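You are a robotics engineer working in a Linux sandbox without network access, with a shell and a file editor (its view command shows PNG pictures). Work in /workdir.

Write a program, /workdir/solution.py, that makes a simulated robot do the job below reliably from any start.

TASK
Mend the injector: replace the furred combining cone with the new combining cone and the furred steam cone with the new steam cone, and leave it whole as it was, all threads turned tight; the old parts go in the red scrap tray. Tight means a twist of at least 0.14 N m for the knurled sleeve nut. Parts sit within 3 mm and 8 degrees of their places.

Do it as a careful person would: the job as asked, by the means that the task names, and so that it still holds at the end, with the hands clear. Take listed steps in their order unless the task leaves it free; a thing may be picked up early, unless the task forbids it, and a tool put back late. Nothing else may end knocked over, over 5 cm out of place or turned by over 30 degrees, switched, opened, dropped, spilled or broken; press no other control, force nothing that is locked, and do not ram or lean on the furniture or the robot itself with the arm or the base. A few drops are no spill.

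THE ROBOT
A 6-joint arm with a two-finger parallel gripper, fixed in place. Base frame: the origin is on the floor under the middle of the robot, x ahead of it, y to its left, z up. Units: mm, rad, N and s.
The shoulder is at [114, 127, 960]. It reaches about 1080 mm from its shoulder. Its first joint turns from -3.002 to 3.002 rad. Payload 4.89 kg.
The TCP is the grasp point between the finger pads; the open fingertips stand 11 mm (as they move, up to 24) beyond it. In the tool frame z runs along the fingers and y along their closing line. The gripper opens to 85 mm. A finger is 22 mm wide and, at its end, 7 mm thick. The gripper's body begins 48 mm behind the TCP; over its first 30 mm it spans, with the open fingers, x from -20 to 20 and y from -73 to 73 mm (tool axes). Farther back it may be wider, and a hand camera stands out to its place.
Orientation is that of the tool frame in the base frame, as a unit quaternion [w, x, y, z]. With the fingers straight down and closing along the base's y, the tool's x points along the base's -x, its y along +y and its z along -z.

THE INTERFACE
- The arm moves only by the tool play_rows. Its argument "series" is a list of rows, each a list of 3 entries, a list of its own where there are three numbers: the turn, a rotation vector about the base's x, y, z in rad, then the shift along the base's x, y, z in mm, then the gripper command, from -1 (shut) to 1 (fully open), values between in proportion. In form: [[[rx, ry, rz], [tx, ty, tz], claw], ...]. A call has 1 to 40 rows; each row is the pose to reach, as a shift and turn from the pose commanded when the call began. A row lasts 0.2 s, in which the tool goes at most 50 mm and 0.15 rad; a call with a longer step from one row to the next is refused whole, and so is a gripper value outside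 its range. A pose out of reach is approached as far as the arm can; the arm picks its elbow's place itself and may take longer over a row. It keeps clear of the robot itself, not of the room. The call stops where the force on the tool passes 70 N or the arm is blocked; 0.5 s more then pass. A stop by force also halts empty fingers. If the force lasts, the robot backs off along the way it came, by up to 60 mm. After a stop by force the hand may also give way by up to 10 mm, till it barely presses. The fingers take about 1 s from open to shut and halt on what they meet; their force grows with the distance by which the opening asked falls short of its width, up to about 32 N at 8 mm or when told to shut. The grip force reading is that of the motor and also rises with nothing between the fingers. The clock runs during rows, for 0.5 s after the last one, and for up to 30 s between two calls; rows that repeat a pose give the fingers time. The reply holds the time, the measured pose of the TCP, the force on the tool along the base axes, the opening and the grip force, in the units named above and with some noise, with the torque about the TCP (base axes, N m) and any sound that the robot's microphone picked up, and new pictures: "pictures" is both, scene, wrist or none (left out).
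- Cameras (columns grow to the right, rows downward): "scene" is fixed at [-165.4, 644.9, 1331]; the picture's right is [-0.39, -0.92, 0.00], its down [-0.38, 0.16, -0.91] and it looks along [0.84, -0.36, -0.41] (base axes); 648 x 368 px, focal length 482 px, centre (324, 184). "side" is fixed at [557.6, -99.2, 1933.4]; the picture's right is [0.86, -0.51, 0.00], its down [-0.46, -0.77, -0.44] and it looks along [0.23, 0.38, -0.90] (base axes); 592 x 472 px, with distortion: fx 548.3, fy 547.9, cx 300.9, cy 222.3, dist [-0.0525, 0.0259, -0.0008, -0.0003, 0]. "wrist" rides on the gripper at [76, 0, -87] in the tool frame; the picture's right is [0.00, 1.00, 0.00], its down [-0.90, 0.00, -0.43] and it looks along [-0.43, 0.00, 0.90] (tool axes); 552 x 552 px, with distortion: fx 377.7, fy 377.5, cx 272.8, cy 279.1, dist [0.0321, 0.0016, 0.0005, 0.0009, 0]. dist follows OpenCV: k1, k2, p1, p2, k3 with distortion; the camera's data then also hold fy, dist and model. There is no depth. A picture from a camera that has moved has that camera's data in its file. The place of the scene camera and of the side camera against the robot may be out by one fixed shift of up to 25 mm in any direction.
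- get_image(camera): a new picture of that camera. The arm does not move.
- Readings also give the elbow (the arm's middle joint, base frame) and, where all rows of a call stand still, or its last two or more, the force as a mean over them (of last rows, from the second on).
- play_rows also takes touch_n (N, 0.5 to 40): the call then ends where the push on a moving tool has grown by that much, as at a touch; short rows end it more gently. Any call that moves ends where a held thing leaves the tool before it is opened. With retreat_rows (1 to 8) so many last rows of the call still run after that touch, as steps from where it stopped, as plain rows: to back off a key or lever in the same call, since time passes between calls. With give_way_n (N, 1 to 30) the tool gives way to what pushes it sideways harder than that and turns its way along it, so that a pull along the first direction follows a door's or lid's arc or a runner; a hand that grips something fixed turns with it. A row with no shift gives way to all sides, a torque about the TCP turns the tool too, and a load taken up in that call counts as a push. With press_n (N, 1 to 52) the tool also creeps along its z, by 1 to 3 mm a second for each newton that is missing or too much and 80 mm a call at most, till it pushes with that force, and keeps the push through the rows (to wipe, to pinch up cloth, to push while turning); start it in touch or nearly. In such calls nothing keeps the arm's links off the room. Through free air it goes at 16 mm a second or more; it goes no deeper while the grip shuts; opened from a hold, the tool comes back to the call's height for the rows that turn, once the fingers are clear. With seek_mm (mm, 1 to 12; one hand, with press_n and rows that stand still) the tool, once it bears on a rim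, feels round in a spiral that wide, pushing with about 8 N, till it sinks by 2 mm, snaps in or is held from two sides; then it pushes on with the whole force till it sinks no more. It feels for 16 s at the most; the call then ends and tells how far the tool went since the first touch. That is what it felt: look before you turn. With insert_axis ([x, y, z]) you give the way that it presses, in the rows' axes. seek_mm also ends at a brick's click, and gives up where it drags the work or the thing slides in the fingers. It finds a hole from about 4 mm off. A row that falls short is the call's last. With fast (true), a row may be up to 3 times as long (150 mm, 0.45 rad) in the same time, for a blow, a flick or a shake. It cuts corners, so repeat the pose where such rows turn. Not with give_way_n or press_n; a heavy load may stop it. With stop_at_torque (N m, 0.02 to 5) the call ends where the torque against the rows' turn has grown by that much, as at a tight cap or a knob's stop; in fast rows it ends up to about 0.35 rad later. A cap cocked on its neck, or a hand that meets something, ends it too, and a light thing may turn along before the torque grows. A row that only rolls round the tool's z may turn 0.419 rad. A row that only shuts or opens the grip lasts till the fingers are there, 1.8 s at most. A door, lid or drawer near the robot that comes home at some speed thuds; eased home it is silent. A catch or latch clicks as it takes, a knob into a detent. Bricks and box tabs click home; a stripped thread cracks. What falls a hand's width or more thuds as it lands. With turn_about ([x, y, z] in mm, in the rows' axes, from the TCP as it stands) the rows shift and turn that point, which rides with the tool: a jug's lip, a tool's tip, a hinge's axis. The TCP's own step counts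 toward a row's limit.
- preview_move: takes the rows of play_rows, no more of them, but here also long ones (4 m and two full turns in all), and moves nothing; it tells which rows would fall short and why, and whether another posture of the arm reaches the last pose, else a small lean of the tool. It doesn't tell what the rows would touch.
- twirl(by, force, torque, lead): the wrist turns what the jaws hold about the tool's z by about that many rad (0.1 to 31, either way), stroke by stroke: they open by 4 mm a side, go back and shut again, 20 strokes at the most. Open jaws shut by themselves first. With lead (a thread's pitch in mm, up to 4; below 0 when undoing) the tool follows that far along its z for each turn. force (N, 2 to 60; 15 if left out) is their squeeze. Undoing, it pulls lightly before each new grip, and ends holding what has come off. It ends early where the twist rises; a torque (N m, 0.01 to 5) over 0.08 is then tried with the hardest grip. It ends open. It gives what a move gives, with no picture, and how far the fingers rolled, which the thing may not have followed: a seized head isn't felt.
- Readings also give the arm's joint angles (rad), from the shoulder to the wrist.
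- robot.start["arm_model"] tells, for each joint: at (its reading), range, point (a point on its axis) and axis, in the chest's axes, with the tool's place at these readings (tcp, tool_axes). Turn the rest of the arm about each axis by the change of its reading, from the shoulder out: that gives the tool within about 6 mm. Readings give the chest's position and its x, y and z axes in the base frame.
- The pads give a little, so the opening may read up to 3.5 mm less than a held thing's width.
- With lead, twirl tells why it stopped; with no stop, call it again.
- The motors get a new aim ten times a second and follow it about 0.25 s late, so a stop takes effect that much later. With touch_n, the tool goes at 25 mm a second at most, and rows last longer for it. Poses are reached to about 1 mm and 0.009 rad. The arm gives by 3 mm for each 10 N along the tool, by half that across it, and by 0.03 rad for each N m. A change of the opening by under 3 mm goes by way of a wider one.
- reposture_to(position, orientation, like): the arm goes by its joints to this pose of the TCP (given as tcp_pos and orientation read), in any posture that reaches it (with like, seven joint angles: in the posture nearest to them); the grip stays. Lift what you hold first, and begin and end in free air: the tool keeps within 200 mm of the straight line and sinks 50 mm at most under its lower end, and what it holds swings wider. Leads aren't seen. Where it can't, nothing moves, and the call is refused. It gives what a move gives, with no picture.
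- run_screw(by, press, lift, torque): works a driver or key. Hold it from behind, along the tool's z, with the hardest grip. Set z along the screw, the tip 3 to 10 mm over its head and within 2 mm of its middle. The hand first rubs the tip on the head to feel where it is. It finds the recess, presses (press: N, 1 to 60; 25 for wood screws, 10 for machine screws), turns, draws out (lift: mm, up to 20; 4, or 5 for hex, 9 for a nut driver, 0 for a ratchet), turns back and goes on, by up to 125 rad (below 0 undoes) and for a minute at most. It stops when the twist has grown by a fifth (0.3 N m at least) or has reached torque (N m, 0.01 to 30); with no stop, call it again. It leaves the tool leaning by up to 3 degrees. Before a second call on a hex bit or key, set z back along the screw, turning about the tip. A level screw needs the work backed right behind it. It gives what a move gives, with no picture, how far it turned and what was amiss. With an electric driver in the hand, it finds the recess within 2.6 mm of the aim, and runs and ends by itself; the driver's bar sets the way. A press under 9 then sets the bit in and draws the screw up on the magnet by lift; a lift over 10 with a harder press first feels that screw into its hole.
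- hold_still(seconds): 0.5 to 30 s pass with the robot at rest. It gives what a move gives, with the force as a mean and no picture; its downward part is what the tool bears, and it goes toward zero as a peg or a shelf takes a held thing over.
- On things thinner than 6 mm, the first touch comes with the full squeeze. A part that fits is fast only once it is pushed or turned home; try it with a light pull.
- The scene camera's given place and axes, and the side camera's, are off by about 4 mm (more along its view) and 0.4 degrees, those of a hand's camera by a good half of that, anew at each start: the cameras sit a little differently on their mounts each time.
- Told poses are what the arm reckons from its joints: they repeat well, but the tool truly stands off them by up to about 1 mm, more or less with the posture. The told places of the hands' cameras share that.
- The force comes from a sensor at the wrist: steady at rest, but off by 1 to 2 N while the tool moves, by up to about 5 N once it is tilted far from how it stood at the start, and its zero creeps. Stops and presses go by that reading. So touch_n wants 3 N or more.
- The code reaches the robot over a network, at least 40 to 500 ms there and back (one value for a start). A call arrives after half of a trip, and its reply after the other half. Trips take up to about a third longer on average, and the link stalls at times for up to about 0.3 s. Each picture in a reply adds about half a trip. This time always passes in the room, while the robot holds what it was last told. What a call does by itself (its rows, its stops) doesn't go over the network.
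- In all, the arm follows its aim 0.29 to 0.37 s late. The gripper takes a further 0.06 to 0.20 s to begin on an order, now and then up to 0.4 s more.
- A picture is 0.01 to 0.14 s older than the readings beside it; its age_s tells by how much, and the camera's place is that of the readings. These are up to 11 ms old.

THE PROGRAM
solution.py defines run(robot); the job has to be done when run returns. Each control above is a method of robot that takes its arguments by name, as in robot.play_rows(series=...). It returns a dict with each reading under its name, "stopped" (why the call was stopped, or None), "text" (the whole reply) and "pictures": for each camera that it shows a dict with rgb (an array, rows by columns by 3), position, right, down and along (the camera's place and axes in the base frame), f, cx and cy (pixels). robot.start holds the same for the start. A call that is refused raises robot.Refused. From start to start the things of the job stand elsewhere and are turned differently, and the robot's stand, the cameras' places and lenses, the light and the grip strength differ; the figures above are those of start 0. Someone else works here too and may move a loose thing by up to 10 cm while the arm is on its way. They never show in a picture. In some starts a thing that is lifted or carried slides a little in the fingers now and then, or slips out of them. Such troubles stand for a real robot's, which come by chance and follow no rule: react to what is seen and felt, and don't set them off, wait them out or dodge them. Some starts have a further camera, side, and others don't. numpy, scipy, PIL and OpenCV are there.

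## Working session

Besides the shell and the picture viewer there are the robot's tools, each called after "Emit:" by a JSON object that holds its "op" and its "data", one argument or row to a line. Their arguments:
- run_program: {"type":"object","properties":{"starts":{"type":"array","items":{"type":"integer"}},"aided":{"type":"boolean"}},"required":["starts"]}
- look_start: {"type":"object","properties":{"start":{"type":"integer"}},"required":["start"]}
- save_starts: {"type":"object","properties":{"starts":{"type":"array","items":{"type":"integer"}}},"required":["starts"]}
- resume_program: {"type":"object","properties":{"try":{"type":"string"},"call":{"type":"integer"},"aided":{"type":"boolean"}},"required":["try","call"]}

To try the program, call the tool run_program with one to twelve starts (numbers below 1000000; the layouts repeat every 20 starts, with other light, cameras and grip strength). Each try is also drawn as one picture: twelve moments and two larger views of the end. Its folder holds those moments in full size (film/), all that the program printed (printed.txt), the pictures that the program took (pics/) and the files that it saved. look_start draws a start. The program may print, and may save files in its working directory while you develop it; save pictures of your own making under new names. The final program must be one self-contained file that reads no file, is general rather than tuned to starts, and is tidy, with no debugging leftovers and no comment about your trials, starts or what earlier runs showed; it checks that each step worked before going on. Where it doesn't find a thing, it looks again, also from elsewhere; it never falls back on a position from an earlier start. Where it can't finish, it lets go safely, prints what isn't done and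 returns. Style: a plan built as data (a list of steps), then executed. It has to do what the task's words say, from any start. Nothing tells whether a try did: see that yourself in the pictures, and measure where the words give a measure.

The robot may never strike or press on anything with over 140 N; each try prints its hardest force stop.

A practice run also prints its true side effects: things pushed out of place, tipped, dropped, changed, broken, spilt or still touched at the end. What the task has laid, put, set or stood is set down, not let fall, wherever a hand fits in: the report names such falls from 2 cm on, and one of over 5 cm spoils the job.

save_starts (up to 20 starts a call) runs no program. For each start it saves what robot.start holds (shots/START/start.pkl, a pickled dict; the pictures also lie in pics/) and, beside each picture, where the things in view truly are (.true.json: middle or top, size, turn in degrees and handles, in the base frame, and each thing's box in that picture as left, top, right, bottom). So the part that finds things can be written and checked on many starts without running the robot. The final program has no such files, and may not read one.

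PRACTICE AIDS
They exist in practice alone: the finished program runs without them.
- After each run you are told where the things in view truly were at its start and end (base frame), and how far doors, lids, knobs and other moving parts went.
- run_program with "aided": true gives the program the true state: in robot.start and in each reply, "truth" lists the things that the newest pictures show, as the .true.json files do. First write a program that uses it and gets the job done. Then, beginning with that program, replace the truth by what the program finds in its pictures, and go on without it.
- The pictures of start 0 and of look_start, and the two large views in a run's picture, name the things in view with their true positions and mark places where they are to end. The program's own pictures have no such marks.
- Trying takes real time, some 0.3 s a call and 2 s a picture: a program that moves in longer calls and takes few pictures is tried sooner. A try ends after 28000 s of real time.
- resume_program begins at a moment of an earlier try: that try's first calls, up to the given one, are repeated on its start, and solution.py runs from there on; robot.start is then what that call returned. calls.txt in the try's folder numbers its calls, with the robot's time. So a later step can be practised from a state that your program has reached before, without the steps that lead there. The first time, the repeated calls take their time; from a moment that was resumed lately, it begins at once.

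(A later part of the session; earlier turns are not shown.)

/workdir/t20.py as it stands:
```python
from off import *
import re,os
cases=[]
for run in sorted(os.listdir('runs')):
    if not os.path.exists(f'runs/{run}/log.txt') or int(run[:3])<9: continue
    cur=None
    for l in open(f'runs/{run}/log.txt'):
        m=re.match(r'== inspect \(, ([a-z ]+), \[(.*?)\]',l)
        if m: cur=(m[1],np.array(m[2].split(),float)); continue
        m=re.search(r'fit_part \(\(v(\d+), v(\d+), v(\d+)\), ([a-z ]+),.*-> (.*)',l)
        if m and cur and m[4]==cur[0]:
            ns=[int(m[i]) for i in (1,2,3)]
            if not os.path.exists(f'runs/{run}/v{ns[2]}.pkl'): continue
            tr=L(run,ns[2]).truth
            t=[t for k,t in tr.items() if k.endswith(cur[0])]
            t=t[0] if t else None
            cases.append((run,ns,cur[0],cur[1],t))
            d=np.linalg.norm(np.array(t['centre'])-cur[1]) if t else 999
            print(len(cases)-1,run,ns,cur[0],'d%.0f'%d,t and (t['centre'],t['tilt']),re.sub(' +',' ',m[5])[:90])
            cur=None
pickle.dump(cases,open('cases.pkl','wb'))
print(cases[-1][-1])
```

Emit:
{"op": "run_program", "data": {
  "starts": [15,16,18,19,26,30,51,33],
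  "aided": true
}}

```text
start 15: the program ran to its end; ended at 728 s after 361 calls; force stops 0; side effects: none; picture: runs/017_start15/film.png
truly, at the start (base frame, mm): injector body middle [719.0, 514.0, 899.0], turned -32.0 degrees; new combining cone middle [768.0, 251.0, 884.0], turned -95.0 degrees; new steam cone middle [765.0, 396.0, 871.0], turned 60.0 degrees; knurled sleeve nut middle [719.0, 514.0, 951.0], turned -32.0 degrees; red scrap tray top [518.0, 523.0, 864.0], turned 124.0 degrees; red scrap tray middle [518.0, 523.0, 874.0], turned -56.0 degrees
truly, at the end (base frame, mm): injector body middle [719.0, 514.0, 899.0], turned -32.0 degrees; new combining cone middle [719.0, 514.0, 938.0], turned -74.0 degrees; new steam cone middle [719.0, 515.0, 956.0], turned 30.0 degrees; knurled sleeve nut middle [699.0, 491.0, 907.0], turned -11.0 degrees; furred combining cone middle [501.0, 549.0, 878.0], turned 44.0 degrees; furred steam cone middle [533.0, 501.0, 875.0], turned 38.0 degrees; red scrap tray top [518.0, 523.0, 864.0], turned 124.0 degrees; red scrap tray middle [518.0, 523.0, 874.0], turned -56.0 degrees; cone board middle [727.0, 297.0, 873.0], turned -37.0 degrees; cross slide handwheel middle [835.0, 625.0, 998.0], turned to 0.0 degrees (shut 0.0, open 360.0)
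truly, parts that move: whistle valve lever turns from 0 (shut) to 12 (open) degrees: -0 at the start, -0 to -0 on the way, -0 at the end; cross slide handwheel turns from 0 (shut) to 360 (open) degrees: 0 at the start, 0 to 0 on the way, 0 at the end; tool post lever turns from 0 (shut) to 90 (open) degrees: 0 at the start, 0 to 0 on the way, 0 at the end; direction switch turns from -45 (shut) to 45 (open) degrees: 45 at the start, 45 to 45 on the way, 45 at the end; large carriage handwheel turns from 0 (shut) to 360 (open) degrees: -0 at the start, -0 to -0 on the way, -0 at the end; top slide slides from -8 (shut) to 30 (open) mm: -0 at the start, -0 to -0 on the way, -0 at the end; speed dial turns from -120 (shut) to 120 (open) degrees: 40 at the start, 40 to 40 on the way, 40 at the end; red stop button slides from 0 (shut) to 5 (open) mm: -0 at the start, -0 to -0 on the way, -0 at the end
[142] INJECTED DROP new combining cone [ 756.  317. 1040.]
[144] fit the new combining cone: the new combining cone slipped out of the fingers
[239] INJECTED DROP sleeve nut [ 700.  490. 1042.]
[241] screw the sleeve nut on tight: the sleeve nut slipped out of the fingers
[266] screw the sleeve nut on tight: the sleeve nut was not found
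[278] screw the sleeve nut on tight: the injector base is not in view
[301] screw the sleeve nut on tight: the sleeve nut was not found
[313] screw the sleeve nut on tight: the injector base is not in view
[324] screw the sleeve nut on tight: the injector base is not in view
[347] screw the sleeve nut on tight: the sleeve nut was not found
[359] screw the sleeve nut on tight: the injector base is not in view
[361] Not done: screw the sleeve nut on tight; probe; take the hand clear

start 16: the program ran to its end; ended at 947 s after 412 calls; force stops 0; side effects: none; picture: runs/017_start16/film.png
truly, at the start (base frame, mm): injector body middle [543.0, 492.0, 899.0], turned -23.0 degrees; new combining cone middle [608.0, 388.0, 874.0], turned 158.0 degrees; new steam cone middle [754.0, 357.0, 881.0], turned -132.0 degrees; knurled sleeve nut middle [543.0, 492.0, 951.0], turned -23.0 degrees; red scrap tray top [414.0, 655.0, 864.0], turned 137.0 degrees; cone board middle [682.0, 380.0, 873.0], turned -52.0 degrees
truly, at the end (base frame, mm): injector body middle [542.0, 492.0, 899.0], turned -23.0 degrees; new combining cone middle [543.0, 491.0, 938.0], turned 87.0 degrees; new steam cone middle [542.0, 491.0, 956.0], turned -81.0 degrees; knurled sleeve nut middle [542.0, 492.0, 951.0], turned -99.0 degrees; furred combining cone middle [395.0, 676.0, 878.0], turned 66.0 degrees; furred steam cone middle [435.0, 637.0, 875.0], turned 66.0 degrees; red scrap tray top [414.0, 655.0, 864.0], turned 137.0 degrees; cone board middle [682.0, 380.0, 873.0], turned -52.0 degrees; red scrap tray middle [414.0, 655.0, 874.0], turned -43.0 degrees
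truly, parts that move: whistle valve lever turns from 0 (shut) to 12 (open) degrees: -0 at the start, -0 to -0 on the way, -0 at the end; cross slide handwheel turns from 0 (shut) to 360 (open) degrees: 0 at the start, 0 to 0 on the way, 0 at the end; large carriage handwheel turns from 0 (shut) to 360 (open) degrees: -0 at the start, -0 to -0 on the way, -0 at the end; feed lever turns from 0 (shut) to 50 (open) degrees: 0 at the start, 0 to 0 on the way, 0 at the end; tool post lever turns from 0 (shut) to 90 (open) degrees: 0 at the start, 0 to 0 on the way, 0 at the end; top slide slides from -8 (shut) to 30 (open) mm: -0 at the start, -0 to -0 on the way, -0 at the end; direction switch turns from -45 (shut) to 45 (open) degrees: 45 at the start, 45 to 45 on the way, 45 at the end; small top slide handwheel turns from 0 (shut) to 360 (open) degrees: -0 at the start, -0 to -0 on the way, -0 at the end
[90] INJECTED DROP sleeve nut [ 564.  559. 1039.]
[92] unscrew the sleeve nut and stand it aside: the sleeve nut slipped out of the fingers
[178] fit the new combining cone: the new combining cone slipped out of the fingers
[242] INJECTED DROP new steam cone [622. 372. 968.]
[244] fit the new steam cone: the new steam cone slipped out of the fingers
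[408] PROBE held 0.22
[412] The injector is mended.

start 18: the program ran to its end; ended at 597 s after 227 calls; force stops 0; side effects: ij nut on the floor; picture: runs/017_start18/film.png
truly, at the start (base frame, mm): injector body middle [564.0, 668.0, 899.0], turned -83.0 degrees; new combining cone middle [678.0, 426.0, 884.0], turned 135.0 degrees; new steam cone middle [694.0, 524.0, 871.0], turned 68.0 degrees; knurled sleeve nut middle [564.0, 668.0, 951.0], turned -83.0 degrees; red scrap tray top [373.0, 781.0, 864.0], turned 101.0 degrees
truly, at the end (base frame, mm): injector body middle [564.0, 668.0, 899.0], turned -83.0 degrees; new combining cone middle [678.0, 426.0, 884.0], turned 135.0 degrees; new steam cone middle [694.0, 524.0, 871.0], turned 68.0 degrees; knurled sleeve nut middle [-82.0, -478.0, 14.0], turned 45.0 degrees; furred combining cone middle [564.0, 668.0, 938.0], turned -83.0 degrees; furred steam cone middle [564.0, 668.0, 956.0], turned -83.0 degrees; red scrap tray top [373.0, 781.0, 864.0], turned 101.0 degrees; cone board middle [635.0, 474.0, 873.0], turned -50.0 degrees; red scrap tray middle [373.0, 781.0, 874.0], turned -79.0 degrees
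truly, parts that move: whistle valve lever turns from 0 (shut) to 12 (open) degrees: -0 at the start, -0 to -0 on the way, -0 at the end; cross slide handwheel turns from 0 (shut) to 360 (open) degrees: 0 at the start, 0 to 0 on the way, 0 at the end; tool post lever turns from 0 (shut) to 90 (open) degrees: 0 at the start, 0 to 0 on the way, 0 at the end; large carriage handwheel turns from 0 (shut) to 360 (open) degrees: -0 at the start, -0 to -0 on the way, -0 at the end; feed lever turns from 0 (shut) to 50 (open) degrees: 0 at the start, 0 to 0 on the way, 0 at the end; top slide slides from -8 (shut) to 30 (open) mm: -0 at the start, -0 to -0 on the way, -0 at the end; cross slide slides from -20 (shut) to 12 (open) mm: 0 at the start, 0 to 0 on the way, 0 at the end; small top slide handwheel turns from 0 (shut) to 360 (open) degrees: -0 at the start, -0 to -0 on the way, -0 at the end
[88] INJECTED DROP sleeve nut [ 561.  603. 1040.]
[90] unscrew the sleeve nut and stand it aside: the sleeve nut slipped out of the fingers
[112] unscrew the sleeve nut and stand it aside: the sleeve nut was not found
[126] unscrew the sleeve nut and stand it aside: the sleeve nut was not found
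[147] unscrew the sleeve nut and stand it aside: the sleeve nut was not found
[168] unscrew the sleeve nut and stand it aside: the sleeve nut was not found
[182] unscrew the sleeve nut and stand it aside: the sleeve nut was not found
[203] unscrew the sleeve nut and stand it aside: the sleeve nut was not found
[224] unscrew the sleeve nut and stand it aside: the sleeve nut was not found
[227] Not done: unscrew the sleeve nut and stand it aside; put the furred steam cone in the scrap tray; put the furred combining cone in the scrap tray; fit the new combining cone; fit the new steam cone; screw the sleeve nut on tight; probe; take the hand clear

start 19: the program ran to its end; ended at 560 s after 238 calls; force stops 0; side effects: none; picture: runs/017_start19/film.png
truly, at the start (base frame, mm): injector body middle [595.0, 599.0, 899.0], turned -34.0 degrees; new combining cone middle [586.0, 432.0, 874.0], turned -162.0 degrees; new steam cone middle [654.0, 437.0, 881.0], turned 131.0 degrees; knurled sleeve nut middle [595.0, 599.0, 951.0], turned -34.0 degrees; red scrap tray top [433.0, 713.0, 864.0], turned 117.0 degrees
truly, at the end (base frame, mm): injector body middle [595.0, 599.0, 899.0], turned -34.0 degrees; new combining cone middle [586.0, 432.0, 874.0], turned -162.0 degrees; new steam cone middle [654.0, 437.0, 881.0], turned 131.0 degrees; knurled sleeve nut middle [768.0, 678.0, 874.0], turned -118.0 degrees; furred combining cone middle [596.0, 599.0, 938.0], turned -34.0 degrees; furred steam cone middle [596.0, 599.0, 956.0], turned -34.0 degrees; red scrap tray top [433.0, 713.0, 864.0], turned 117.0 degrees; cone board middle [688.0, 435.0, 873.0], turned -48.0 degrees; red scrap tray middle [433.0, 713.0, 874.0], turned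 -63.0 degrees
truly, parts that move: whistle valve lever turns from 0 (shut) to 12 (open) degrees: -0 at the start, -0 to -0 on the way, -0 at the end; cross slide handwheel turns from 0 (shut) to 360 (open) degrees: 0 at the start, 0 to 0 on the way, 0 at the end; tool post lever turns from 0 (shut) to 90 (open) degrees: 0 at the start, 0 to 0 on the way, 0 at the end; large carriage handwheel turns from 0 (shut) to 360 (open) degrees: -0 at the start, -0 to -0 on the way, -0 at the end; feed lever turns from 0 (shut) to 50 (open) degrees: 0 at the start, 0 to 0 on the way, 0 at the end; top slide slides from -8 (shut) to 30 (open) mm: -0 at the start, -0 to -0 on the way, -0 at the end; cross slide slides from -20 (shut) to 12 (open) mm: 0 at the start, 0 to 0 on the way, 0 at the end; small top slide handwheel turns from 0 (shut) to 360 (open) degrees: -0 at the start, -0 to -0 on the way, -0 at the end
[90] INJECTED DROP sleeve nut [646. 581. 985.]
[92] unscrew the sleeve nut and stand it aside: the sleeve nut slipped out of the fingers
[114] unscrew the sleeve nut and stand it aside: the sleeve nut was not found
[134] unscrew the sleeve nut and stand it aside: there is no room for the fingers
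[154] unscrew the sleeve nut and stand it aside: there is no room for the fingers
[175] unscrew the sleeve nut and stand it aside: the sleeve nut was not found
[195] unscrew the sleeve nut and stand it aside: there is no room for the fingers
[215] unscrew the sleeve nut and stand it aside: there is no room for the fingers
[236] unscrew the sleeve nut and stand it aside: the sleeve nut was not found
[238] Not done: unscrew the sleeve nut and stand it aside; put the furred steam cone in the scrap tray; put the furred combining cone in the scrap tray; fit the new combining cone; fit the new steam cone; screw the sleeve nut on tight; probe; take the hand clear

start 26: the program ran to its end; ended at 938 s after 419 calls; force stops 0; side effects: ij nut on the floor; picture: runs/017_start26/film.png
truly, at the start (base frame, mm): injector body middle [610.0, 541.0, 899.0], turned -77.0 degrees; new combining cone middle [580.0, 436.0, 874.0], turned 12.0 degrees; new steam cone middle [764.0, 459.0, 871.0], turned -34.0 degrees; knurled sleeve nut middle [610.0, 541.0, 951.0], turned -77.0 degrees; red scrap tray top [500.0, 704.0, 864.0], turned 154.0 degrees; cone board middle [732.0, 383.0, 873.0], turned -49.0 degrees
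truly, at the end (base frame, mm): injector body middle [610.0, 541.0, 899.0], turned -77.0 degrees; new combining cone middle [610.0, 541.0, 938.0], turned -18.0 degrees; new steam cone middle [610.0, 541.0, 956.0], turned -70.0 degrees; knurled sleeve nut middle [-212.0, 447.0, 14.0], turned -88.0 degrees; furred combining cone middle [476.0, 721.0, 878.0], turned -123.0 degrees; furred steam cone middle [526.0, 694.0, 875.0], turned -129.0 degrees; red scrap tray top [500.0, 704.0, 864.0], turned 154.0 degrees; cone board middle [732.0, 383.0, 873.0], turned -49.0 degrees; red scrap tray middle [500.0, 704.0, 874.0], turned -26.0 degrees
truly, parts that move: whistle valve lever turns from 0 (shut) to 12 (open) degrees: -0 at the start, -0 to -0 on the way, -0 at the end; cross slide handwheel turns from 0 (shut) to 360 (open) degrees: 0 at the start, 0 to 0 on the way, 0 at the end; large carriage handwheel turns from 0 (shut) to 360 (open) degrees: -0 at the start, -0 to -0 on the way, -0 at the end; feed lever turns from 0 (shut) to 50 (open) degrees: 0 at the start, 0 to 0 on the way, 0 at the end; tool post lever turns from 0 (shut) to 90 (open) degrees: 0 at the start, 0 to 0 on the way, 0 at the end; top slide slides from -8 (shut) to 30 (open) mm: -0 at the start, -0 to -0 on the way, -0 at the end; small top slide handwheel turns from 0 (shut) to 360 (open) degrees: -0 at the start, -0 to -0 on the way, -0 at the end; cross slide slides from -20 (shut) to 12 (open) mm: 0 at the start, 0 to 0 on the way, 0 at the end
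[173] INJECTED DROP new steam cone [ 730.  473. 1041.]
[175] fit the new steam cone: the new steam cone slipped out of the fingers
[229] screw the sleeve nut on tight: the sleeve nut was not found
[282] INJECTED DROP sleeve nut [ 566.  502. 1100.]
[284] screw the sleeve nut on tight: the sleeve nut slipped out of the fingers
[308] screw the sleeve nut on tight: the sleeve nut was not found
[333] screw the sleeve nut on tight: the sleeve nut was not found
[351] screw the sleeve nut on tight: the sleeve nut was not found
[375] screw the sleeve nut on tight: the sleeve nut was not found
[399] screw the sleeve nut on tight: the sleeve nut was not found
[417] screw the sleeve nut on tight: the sleeve nut was not found
[419] Not done: screw the sleeve nut on tight; probe; take the hand clear

start 30: the program ran to its end; ended at 690 s after 302 calls; force stops 0; side effects: none; picture: runs/017_start30/film.png
truly, at the start (base frame, mm): injector body middle [679.0, 605.0, 899.0], turned -28.0 degrees; new combining cone middle [479.0, 497.0, 874.0], turned -68.0 degrees; new steam cone middle [577.0, 585.0, 871.0], turned 114.0 degrees; knurled sleeve nut middle [679.0, 605.0, 951.0], turned -28.0 degrees; red scrap tray top [436.0, 608.0, 864.0], turned 138.0 degrees; injector leaflet middle [943.0, 163.0, 993.0], turned -41.0 degrees
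truly, at the end (base frame, mm): injector body middle [679.0, 605.0, 899.0], turned -28.0 degrees; new combining cone middle [479.0, 497.0, 874.0], turned -68.0 degrees; new steam cone middle [577.0, 585.0, 871.0], turned 114.0 degrees; knurled sleeve nut middle [612.0, 539.0, 881.0], turned -26.0 degrees; furred combining cone middle [678.0, 605.0, 938.0], turned -28.0 degrees; furred steam cone middle [523.0, 608.0, 866.0], turned 110.0 degrees; red scrap tray top [431.0, 602.0, 864.0], turned 137.0 degrees; red scrap tray middle [431.0, 602.0, 874.0], turned -43.0 degrees; cone board middle [676.0, 402.0, 873.0], turned -42.0 degrees; cross slide handwheel middle [729.0, 731.0, 998.0], turned to 0.0 degrees (shut 0.0, open 360.0); tool post lever middle [776.0, 812.0, 1101.0], turned to 0.0 degrees (shut 0.0, open 90.0)
truly, parts that move: whistle valve lever turns from 0 (shut) to 12 (open) degrees: -0 at the start, -0 to -0 on the way, -0 at the end; cross slide handwheel turns from 0 (shut) to 360 (open) degrees: 0 at the start, 0 to 0 on the way, 0 at the end; direction switch turns from -45 (shut) to 45 (open) degrees: 45 at the start, 45 to 45 on the way, 45 at the end; tool post lever turns from 0 (shut) to 90 (open) degrees: 0 at the start, 0 to 0 on the way, 0 at the end; speed dial turns from -120 (shut) to 120 (open) degrees: 40 at the start, 40 to 40 on the way, 40 at the end; red stop button slides from 0 (shut) to 5 (open) mm: -0 at the start, -0 to -0 on the way, -0 at the end; top slide slides from -8 (shut) to 30 (open) mm: -0 at the start, -0 to -0 on the way, -0 at the end; large carriage handwheel turns from 0 (shut) to 360 (open) degrees: -0 at the start, -0 to -0 on the way, -0 at the end
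[107] INJECTED DROP furred steam cone [ 509.  661. 1054.]
[109] put the furred steam cone in the scrap tray: the furred steam cone slipped out of the fingers
[133] put the furred steam cone in the scrap tray: the furred steam cone is no longer where it was
[158] put the furred steam cone in the scrap tray: the fingers met something on the way to the furred steam cone
[186] put the furred steam cone in the scrap tray: the fingers did not close on the furred steam cone
[214] put the furred steam cone in the scrap tray: the fingers did not close on the furred steam cone
[243] put the furred steam cone in the scrap tray: the fingers did not close on the furred steam cone
[271] put the furred steam cone in the scrap tray: the fingers did not close on the furred steam cone
[300] put the furred steam cone in the scrap tray: the fingers did not close on the furred steam cone
[302] Not done: put the furred steam cone in the scrap tray; put the furred combining cone in the scrap tray; fit the new combining cone; fit the new steam cone; screw the sleeve nut on tight; probe; take the hand clear

start 51: the program ran to its end; ended at 2186 s after 837 calls; force stops 0; side effects: ij old steam was dropped, not set down; picture: runs/017_start51/film.png
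truly, at the start (base frame, mm): injector body middle [597.0, 668.0, 899.0], turned -45.0 degrees; new combining cone middle [667.0, 613.0, 874.0], turned 86.0 degrees; new steam cone middle [613.0, 500.0, 871.0], turned 115.0 degrees; knurled sleeve nut middle [597.0, 668.0, 951.0], turned -45.0 degrees; red scrap tray top [491.0, 796.0, 864.0], turned 133.0 degrees
truly, at the end (base frame, mm): 
truly, parts that move: cross slide handwheel turns from 0 (shut) to 360 (open) degrees: 0 at the start, 0 to 0 on the way, 0 at the end; large carriage handwheel turns from 0 (shut) to 360 (open) degrees: -0 at the start, -0 to -0 on the way, -0 at the end; feed lever turns from 0 (shut) to 50 (open) degrees: 0 at the start, 0 to 0 on the way, 0 at the end; tool post lever turns from 0 (shut) to 90 (open) degrees: 0 at the start, 0 to 0 on the way, 0 at the end; top slide slides from -8 (shut) to 30 (open) mm: -0 at the start, -0 to -0 on the way, -0 at the end; small top slide handwheel turns from 0 (shut) to 360 (open) degrees: -0 at the start, -0 to -0 on the way, -0 at the end; cross slide slides from -20 (shut) to 12 (open) mm: 0 at the start, 0 to 0 on the way, 0 at the end; tailstock clamp lever turns from 0 (shut) to 60 (open) degrees: 0 at the start, 0 to 0 on the way, 0 at the end
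[103] INJECTED DROP furred steam cone [ 478.  780. 1059.]
[105] put the furred steam cone in the scrap tray: the furred steam cone slipped out of the fingers
[225] INJECTED DROP sleeve nut [ 557.  624. 1039.]
[227] screw the sleeve nut on tight: the sleeve nut slipped out of the fingers
[283] screw the sleeve nut on tight: the sleeve nut does not go on
[380] screw the sleeve nut on tight: the sleeve nut could not be gripped the right way round
[471] screw the sleeve nut on tight: the sleeve nut could not be gripped the right way round
[562] screw the sleeve nut on tight: the sleeve nut could not be gripped the right way round
[653] screw the sleeve nut on tight: the sleeve nut could not be gripped the right way round
[744] screw the sleeve nut on tight: the sleeve nut could not be gripped the right way round
[835] screw the sleeve nut on tight: the sleeve nut could not be gripped the right way round
[837] Not done: screw the sleeve nut on tight; probe; take the hand clear

start 33: the program ran to its end; ended at 2599 s after 1075 calls; force stops 0; side effects: none; picture: runs/017_start33/film.png
truly, at the start (base frame, mm): injector body middle [666.0, 569.0, 899.0], turned -44.0 degrees; new combining cone middle [753.0, 531.0, 874.0], turned -36.0 degrees; new steam cone middle [786.0, 319.0, 871.0], turned -144.0 degrees; knurled sleeve nut middle [666.0, 569.0, 951.0], turned -44.0 degrees; red scrap tray top [511.0, 701.0, 864.0], turned 133.0 degrees
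truly, at the end (base frame, mm): injector body middle [666.0, 569.0, 899.0], turned -44.0 degrees; new combining cone middle [665.0, 569.0, 938.0], turned -73.0 degrees; new steam cone middle [665.0, 569.0, 956.0], turned -160.0 degrees; knurled sleeve nut middle [671.0, 462.0, 874.0], turned 0.0 degrees; furred combining cone middle [489.0, 720.0, 878.0], turned 68.0 degrees; furred steam cone middle [531.0, 681.0, 875.0], turned 53.0 degrees; red scrap tray top [511.0, 701.0, 864.0], turned 133.0 degrees; red scrap tray middle [511.0, 701.0, 874.0], turned -47.0 degrees; cone board middle [802.0, 397.0, 873.0], turned -43.0 degrees
truly, parts that move: whistle valve lever turns from 0 (shut) to 12 (open) degrees: -0 at the start, -0 to -0 on the way, -0 at the end; cross slide handwheel turns from 0 (shut) to 360 (open) degrees: 0 at the start, 0 to 0 on the way, 0 at the end; large carriage handwheel turns from 0 (shut) to 360 (open) degrees: -0 at the start, -0 to -0 on the way, -0 at the end; feed lever turns from 0 (shut) to 50 (open) degrees: 0 at the start, 0 to 0 on the way, 0 at the end; tool post lever turns from 0 (shut) to 90 (open) degrees: 0 at the start, 0 to 0 on the way, 0 at the end; top slide slides from -8 (shut) to 30 (open) mm: -0 at the start, -0 to -0 on the way, -0 at the end; direction switch turns from -45 (shut) to 45 (open) degrees: 45 at the start, 45 to 45 on the way, 45 at the end; small top slide handwheel turns from 0 (shut) to 360 (open) degrees: -0 at the start, -0 to -0 on the way, -0 at the end
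[90] INJECTED DROP sleeve nut [ 674.  505. 1040.]
[92] unscrew the sleeve nut and stand it aside: the sleeve nut slipped out of the fingers
[116] unscrew the sleeve nut and stand it aside: the sleeve nut is no longer where it was
[175] put the furred combining cone in the scrap tray: the furred combining cone slipped out of the fingers
[226] INJECTED DROP new combining cone [ 636.  544. 1074.]
[228] fit the new combining cone: the new combining cone slipped out of the fingers
[259] fit the new combining cone: the new combining cone was not found
[284] fit the new combining cone: the new combining cone was not found
[436] screw the sleeve nut on tight: the sleeve nut could not be gripped the right way round
[527] screw the sleeve nut on tight: the sleeve nut could not be gripped the right way round
[618] screw the sleeve nut on tight: the sleeve nut could not be gripped the right way round
[709] screw the sleeve nut on tight: the sleeve nut could not be gripped the right way round
[800] screw the sleeve nut on tight: the sleeve nut could not be gripped the right way round
[891] screw the sleeve nut on tight: the sleeve nut could not be gripped the right way round
[982] screw the sleeve nut on tight: the sleeve nut could not be gripped the right way round
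[1073] screw the sleeve nut on tight: the sleeve nut could not be gripped the right way round
[1075] Not done: screw the sleeve nut on tight; probe; take the hand clear
```

```bash
cd /workdir && wc -l src/*.py solution.py | tail -3 && ./lg 017_start33 345 400 q | grep -v "T4\|hold0" | grep "fit_part.*sleeve\|grasp\|room\|placement\|PRINT\|== pick" | cut -c1-190 | head -24; echo; ./lg 017_start33 90 135 qt nut | grep "fit_part.*sleeve\|grasp\|room\|placement\|PRINT\|== pick\|last_look\|nut \[" | cut -c1-170 | tail -16
```

```text
    40 src/7_plan.py
  1541 solution.py
  2966 total
 . fit_part v364 sleeve nut -> (([609.82 537.29 873.97], [-0.47 -0.88 0. ]), 0.941)
== pick (sleeve nut, ([609.82 537.29 873.97], [-0.47 -0.88 0. ]), 0.060)
 . grasp (shape42, ([609.82 537.29 873.97], [-0.47 -0.88 0. ]), 0.060) -> <[594.9 509.5 888.9] yaw62 tilt0>
 . room [11.] Hold([-31.5 0. 14.92],90.0deg)
 . placement (shape42, Hold([-31.78 -0. 14.81],90.1deg), <generator object Planner.spare_spots at 0x7f3298b60040>) -> <[684.2 472.3 888.7] yaw-120 tilt0>
 . fit_part v384 sleeve nut -> (([668.46 447.22 873.97], [0.52 0.86 0. ]), 0.889)
== pick (sleeve nut, ([668.46 447.22 873.97], [0.52 0.86 0. ]), 0.060)
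 . grasp (shape42, ([668.46 447.22 873.97], [0.52 0.86 0. ]), 0.060) -> <[676.5 460.5 891.3] yaw59 tilt23>
 . room [13.76] Hold([21.03 -0. 9.91],-67.1deg)
 . placement (shape42, Hold([21.07 0. 10.18],-66.9deg), <generator object Planner.spare_spots at 0x7f3298b60040>) -> <[676. 458.1 891.6] yaw60 tilt23>

PRINT INJECTED DROP sleeve nut [674. 505. 1040.]
PRINT unscrew the sleeve nut and stand it aside: the sleeve nut slipped out of the fingers
 . fit_part v96 sleeve nut -> (([670.35 496.35 873.97], [-0.24 -0.97 0. ]), 0.831)
 . fit_part v96 sleeve nut -> (([529.34 862.19 873.97], [0.98 0.2 0. ]), 0.493)
109 t249 play1 PIC <[703.4 439.1 949.7] yaw60 tilt31> roll-0.65 w0.0 T-0.04 [nut [666, 473, 874] t90]
111 t254 play1 PIC <[717.6 489.4 950. ] yaw-240 tilt31> roll-1.81 w0.0 T-0.07 [nut [666, 473, 874] t90]
113 t261 play1 PIC <[652.7 425.4 950. ] yaw0 tilt32> roll0.46 w0.0 T0.04 [nut [666, 473, 874] t90]
 . fit_part v109 sleeve nut -> (([671.48 495.79 873.97], [-0.2 -0.98 0. ]), 0.877)
== pick (sleeve nut, ([671.48 495.79 873.97], [-0.2 -0.98 0. ]), 3.142)
 . grasp (shape42, ([671.48 495.79 873.97], [-0.2 -0.98 0. ]), 3.142) -> <[667.3 475.2 888.9] yaw79 tilt0>
 . room [13.76] Hold([-21. -0. 14.92],90.0deg)
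116 t268 play1 PIC <[667. 475.4 941.1] yaw78 tilt0> roll-0.88 w34.9 T0.0 [nut [633, 467, 874] t90]
PRINT unscrew the sleeve nut and stand it aside: the sleeve nut is no longer where it was
 . fit_part v120 sleeve nut -> (([654.46 469.75 873.97], [-1. -0.05 0. ]), 0.874)
133 t308 play1 PIC <[723.3 473.1 949.6] yaw-30 tilt0> roll0.98 w0.0 T0.0 [nut [633, 467, 874] t90]
135 t315 play1 PIC <[682.2 480.3 954.3] yaw-240 tilt32> roll-1.81 w0.0 T0.03 [nut [633, 467, 874] t90]
```

```bash
cd /workdir && awk '/##### screw/{f=1} f' runs/017_start16/log.txt | grep "stop_at\|PRINT" | sed "s/{'stop_at_torque': //; s/STOP stopped in//; s/: the torque grew.*//; s/  */ /g; s/play40 //; s/ tilt0>//" | cut -c1-110; echo; ./lg 017_start26 218 229 t nut | cut -c1-200
```

```text
350 t780 0.08} <[542.7 491.8 967.8] yaw-87 roll2.12 w28.1 F[2.9, -0.1, 7.6] T0.03 
354 t795 0.08} <[542.6 491.3 965.8] yaw-87 roll2.12 w27.4 F[1.6, -3.2, 5.6] T0.02 
358 t812 0.08} <[542.5 490.9 966.1] yaw-88 roll2.13 w27.8 F[1.4, -4.2, 5.1] T0.01 
362 t830 0.08} <[542.6 490.7 965.8] yaw-87 roll2.12 w27.8 F[1.6, -3.6, 5.1] T0.03 
366 t847 0.08} <[542.5 490.8 966.2] yaw-87 roll2.13 w27.4 F[0.9, -4.0, 5.6] T0.02 
370 t860 0.08} <[543.5 491.6 966.1] yaw0 roll0.60 w28.1 F[0.3, 0.1, 0.3] T-0.15 row 29
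374 t871 0.19} <[542.3 491.9 968.5] yaw-205 roll-2.10 w27.4 F[-0.1, -0.3, 0.2] T-0.16 row 16
378 t879 0.19} <[543.6 491.2 968.1] yaw-204 roll-2.13 w27.4 F[0.8, 0.1, 0.0] T-0.19 row 13
389 t907 0.12} <[542.9 491.7 965.7] yaw4 roll0.52 w27.4 F[1.4, -0.2, -0.4] T0.14 row 10
393 t914 0.145} <[542.9 491.8 965.4] yaw5 roll0.52 w27.4 F[0.8, 0.4, -0.1] T0.21 row 11
397 t921 0.17} <[543.5 491.8 966. ] yaw5 roll0.52 w27.4 F[1.4, -0.4, 0.1] T0.06 row 11
401 t928 0.195} <[542.7 491.6 965.8] yaw5 tilt1> roll0.51 w26.6 F[0.7, -0.3, 0.2] T0.01 row 11
405 t935 0.22} <[543.1 491.8 965.4] yaw5 tilt1> roll0.51 w27.4 F[1.1, 0.4, 0.0] T0.03 row 11
PRINT PROBE held 0.22
PRINT The injector is mended.

218 t476 play3 <[610.7 541.3 992. ] yaw30 tilt0> roll0.08 w0.0 T0.0
219 t478 play9 T4 <[610.6 541.6 990.9] yaw30 tilt0> roll0.08 w0.0 T-0.03 STOP row 5: touche
220 t480 play8 <[610.3 541.3 1043.1] yaw30 tilt0> roll0.08 w0.0 T-0.03
 . feel_top (117, 8) -> 966.665
##### screw the sleeve nut on tight
== bring_onto_injector (sleeve nut, 0.060, 16, -4.400)
== sight_injector ()
221 t482 play1 <[610.3 541.4 1043. ] yaw30 tilt0> roll0.08 w45.2 T-0.01
222 t483 play3 <[610.1 540.5 1019. ] yaw41 tilt0> roll-0.12 w45.2 T0.01
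223 t484 play1 PIC <[610.1 540.5 1019. ] yaw41 tilt0> roll-0.12 w45.2 T0.0 [nut [798, 544, 881] t0]
 . spot_rings (v223, shape22, [610.18 540.91 966.67], 6) -> ([610.2 541.44 966.67], 0.240)
== inspect (sleeve nut, [718.84 523.81 880.88])
 ! route room 1.0 at 0 of 4
224 t486 play4 <[690.6 574.3 955.2] yaw60 tilt0> roll-0.47 w45.2 T-0.01
225 t487 play1 PIC <[690.5 574.4 955.3] yaw60 tilt0> roll-0.47 w45.2 T0.01 [nut [798, 544, 881] t0]
226 t490 play10 <[755.2 487.4 960.8] yaw60 tilt31> roll-0.62 w45.2 T0.0
227 t491 play1 PIC <[755.1 487.5 960.8] yaw60 tilt31> roll-0.62 w45.2 T0.0 [nut [798, 544, 881] t0]
228 t497 play25 <[769.5 493.2 955.5] yaw-90 tilt0> roll2.02 w45.2 T0.01
229 t498 play1 PIC <[769.5 493.2 955.3] yaw-90 tilt0> roll2.02 w45.2 T0.01 [nut [798, 544, 881] t0]
 . fit_part v225 sleeve nut -> (([796.21 536.81 861.29], [-0.12 0. 0.99]), 0.627)
 . fit_part v225 new steam cone -> (([773.34 527.81 881.88], [0. 0. -1.]), 0.000)
 . fit_part v225 new combining cone -> (([792.99 519.52 867.38], [-0.96 0.29 0. ]), 0.000)
PRINT screw the sleeve nut on tight: the sleeve nut was not found
== regroup ()
```

```bash
cd /workdir && sed -i 's/int(run\[:3\])<9/int(run[:3])<16/; s/cases.pkl/cases2.pkl/' t20.py && python3 t20.py | awk '($0 !~ /, 0\) \(\(\[.*-1\.\]\), 0\.(8|9)/)' | cut -c1-150 | sed 's/017_start/s/; s/ cone//; s/  */ /g' | awk '!(/s33|s51/ && /sleeve/ && ++n[$2]>5)' | head -62
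```

```text
0 016_start10 [36, 38, 40] new combining d133 ([479.0, 497.0, 874.0], 0) (([577.75 584.67 858.86], [0. 0. 1.]), 0.688) 
10 016_start11 [196, 198, 200] sleeve nut d1 ([489.0, 666.0, 881.0], 0) (([488.37 665.2 859.75], [0. 0. 1.]), 0.935) 
40 016_start8 [36, 38, 41] new combining d266 ([679.0, 426.0, 884.0], 0) (([452.42 564.18 859.28], [0. 0. 1.]), 0.694) 
52 s15 [261, 263, 266] sleeve nut d329 ([699.0, 491.0, 907.0], 0) (([502.63 757.47 902.47], [ 0. 0. -1.]), 0.450) 
53 s15 [297, 299, 301] sleeve nut d329 ([699.0, 491.0, 907.0], 0) (([521.24 745.26 874.07], [-0.8 0.6 0. ]), 0.430) 
54 s15 [343, 345, 347] sleeve nut d330 ([699.0, 491.0, 907.0], 0) (([527.78 744.44 874.07], [-0.84 0.54 0. ]), 0.408) 
57 s16 [109, 111, 114] sleeve nut d0 ([651.0, 643.0, 874.0], 90) (([631.57 634.74 873.36], [0.91 0.41 0. ]), 0.942) 
59 s16 [198, 200, 202] new combining d2 ([636.0, 399.0, 877.0], 75) (([625.8 389.91 880.35], [ 0.71 0.65 -0.26]), 0.896) 
62 s16 [294, 296, 299] sleeve nut d2 ([619.0, 568.0, 874.0], 90) (([608.88 586.92 873.36], [ 0.49 -0.87 0. ]), 0.911) 
63 s16 [315, 317, 319] sleeve nut d1 ([571.0, 617.0, 874.0], 90) (([589.49 606.63 873.36], [-0.87 0.49 0. ]), 0.932) 
67 s18 [107, 109, 112] sleeve nut d1724 ([-82.0, -478.0, 14.0], 90) (([397.84 936.3 901.98], [ 0. 0. -1.]), 0.419) 
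68 s18 [142, 144, 147] sleeve nut d1723 ([-82.0, -478.0, 14.0], 90) (([396.57 931.76 901.98], [ 0. 0. -1.]), 0.412) 
69 s18 [163, 165, 168] sleeve nut d1724 ([-82.0, -478.0, 14.0], 90) (([397.02 934.94 901.98], [ 0. 0. -1.]), 0.414) 
70 s18 [198, 200, 203] sleeve nut d1724 ([-82.0, -478.0, 14.0], 90) (([398.18 933.78 901.98], [ 0. 0. -1.]), 0.415) 
71 s18 [219, 221, 224] sleeve nut d1723 ([-82.0, -478.0, 14.0], 90) (([396.91 934.02 901.98], [ 0. 0. -1.]), 0.419) 
74 s19 [109, 111, 114] sleeve nut d399 ([768.0, 678.0, 874.0], 90) (([434.59 901.42 901.54], [ 0. 0. -1.]), 0.446) 
75 s19 [130, 132, 134] sleeve nut d3 ([768.0, 678.0, 874.0], 90) (([749.52 687.94 873.14], [ 0.87 -0.49 0. ]), 0.908) 
76 s19 [150, 152, 154] sleeve nut d2 ([768.0, 678.0, 874.0], 90) (([750.05 688.13 873.14], [ 0.86 -0.52 0. ]), 0.910) 
77 s19 [170, 172, 175] sleeve nut d398 ([768.0, 678.0, 874.0], 90) (([433.52 902.72 901.54], [ 0. 0. -1.]), 0.453) 
78 s19 [191, 193, 195] sleeve nut d3 ([768.0, 678.0, 874.0], 90) (([749.86 687.41 873.14], [ 0.88 -0.47 0. ]), 0.911) 
79 s19 [211, 213, 215] sleeve nut d3 ([768.0, 678.0, 874.0], 90) (([749.52 687.5 873.14], [ 0.88 -0.47 0. ]), 0.912) 
80 s19 [231, 233, 236] sleeve nut d399 ([768.0, 678.0, 874.0], 90) (([433.42 902.42 901.54], [ 0. 0. -1.]), 0.453) 
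86 s26 [225, 227, 229] sleeve nut d82 ([798.0, 544.0, 881.0], 0) (([796.21 536.81 861.29], [-0.12 0. 0.99]), 0.627) 
89 s26 [304, 306, 308] sleeve nut d1173 ([-212.0, 447.0, 14.0], 90) (([495.91 876.64 873.48], [-0.92 -0.38 0. ]), 0.484) 
90 s26 [328, 330, 333] sleeve nut d1173 ([-212.0, 447.0, 14.0], 90) (([468.93 864.88 901.88], [ 0. 0. -1.]), 0.455) 
91 s26 [371, 373, 375] sleeve nut d1173 ([-212.0, 447.0, 14.0], 90) (([495.94 869.7 873.48], [-0.98 -0.19 0. ]), 0.490) 
92 s26 [395, 397, 399] sleeve nut d1173 ([-212.0, 447.0, 14.0], 90) (([469.8 865.85 901.88], [ 0. 0. -1.]), 0.459) 
93 s30 [36, 38, 40] new combining d135 ([479.0, 497.0, 874.0], 0) (([580.48 586.2 860.46], [0. 0. 1.]), 0.656) 
96 s30 [126, 128, 130] furred steam d6 ([502.0, 638.0, 866.0], 90) (([502.46 628.86 866.46], [0.15 0.99 0. ]), 0.860) 
97 s30 [150, 152, 154] furred steam d6 ([502.0, 638.0, 866.0], 90) (([502.32 628.61 866.46], [0.17 0.98 0. ]), 0.859) 
98 s30 [175, 177, 179] furred steam d3 ([502.0, 638.0, 866.0], 90) (([501.92 628.58 866.46], [0.19 0.98 0. ]), 0.858) 
99 s30 [203, 205, 207] furred steam d4 ([502.0, 638.0, 866.0], 90) (([502.36 627.99 866.46], [0.17 0.99 0. ]), 0.872) 
100 s30 [231, 233, 236] furred steam d3 ([503.0, 637.0, 866.0], 90) (([503.39 626.09 866.46], [0.15 0.99 0. ]), 0.843) 
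101 s30 [260, 262, 264] furred steam d4 ([504.0, 634.0, 866.0], 90) (([505.58 623.84 866.46], [0.08 1. 0. ]), 0.891) 
102 s30 [288, 290, 293] furred steam d4 ([524.0, 608.0, 866.0], 90) (([515. 604.77 866.46], [0.94 0.34 0. ]), 0.849) 
105 s33 [109, 111, 113] sleeve nut d5 ([666.0, 473.0, 874.0], 90) (([671.48 495.79 873.97], [-0.2 -0.98 0. ]), 0.877) 
106 s33 [133, 135, 137] sleeve nut d0 ([633.0, 467.0, 874.0], 90) (([612.79 465.88 873.97], [1. 0.07 0. ]), 0.850) 
108 s33 [248, 250, 252] new combining d6 ([636.0, 545.0, 900.0], 0) (([637.22 544.54 911.37], [ 0. 0. -1.]), 0.654) 
109 s33 [254, 256, 259] new combining d332 ([636.0, 545.0, 900.0], 0) (([537.74 863.58 888.37], [ 0. 0. -1.]), 0.644) 
110 s33 [279, 282, 284] new combining d6 ([636.0, 545.0, 900.0], 0) (([637.26 544.92 911.37], [ 0. 0. -1.]), 0.665) 
111 s33 [304, 306, 308] new combining d3 ([636.0, 545.0, 900.0], 0) (([635.97 545.78 911.37], [ 0. 0. -1.]), 0.713) 
113 s33 [364, 366, 368] sleeve nut d2 ([599.0, 518.0, 874.0], 90) (([609.82 537.29 873.97], [-0.47 -0.88 0. ]), 0.941) 
114 s33 [384, 386, 388] sleeve nut d1 ([678.0, 464.0, 874.0], 90) (([668.46 447.22 873.97], [0.52 0.86 0. ]), 0.889) 
115 s33 [402, 404, 406] sleeve nut d2 ([680.0, 461.0, 874.0], 90) (([670.46 443.47 873.97], [0.52 0.86 0. ]), 0.883) 
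147 s51 [122, 124, 127] furred steam d5 ([515.0, 743.0, 870.0], 92) (([508.21 752.03 869.59], [ 0.63 -0.77 0. ]), 0.775) 
151 s51 [247, 249, 251] sleeve nut d5 ([539.0, 554.0, 881.0], 180) (([539.19 555.21 859.59], [0. 0. 1.]), 0.947) 
152 s51 [268, 270, 272] sleeve nut d1 ([520.0, 626.0, 881.0], 180) (([520.07 627.16 901.59], [ 0. 0. -1.]), 0.924) 
153 s51 [309, 311, 313] sleeve nut d1 ([488.0, 666.0, 881.0], 180) (([487.82 667.41 859.59], [0. 0. 1.]), 0.943) 
154 s51 [328, 330, 332] sleeve nut d2 ([425.0, 681.0, 881.0], 180) (([424.32 682.41 859.59], [0. 0. 1.]), 0.935) 
155 s51 [346, 348, 350] sleeve nut d1 ([457.0, 658.0, 881.0], 180) (([456.82 658.66 859.59], [0. 0. 1.]), 0.940) 
{'name': 'knurled sleeve nut', 'centre': [529.0, 578.0, 881.0], 'size': [28.0, 28.0, 42.0], 'yaw': 31.0, 'tilt': 180, 'foot_top_z': [860.0, 902.0]}
```

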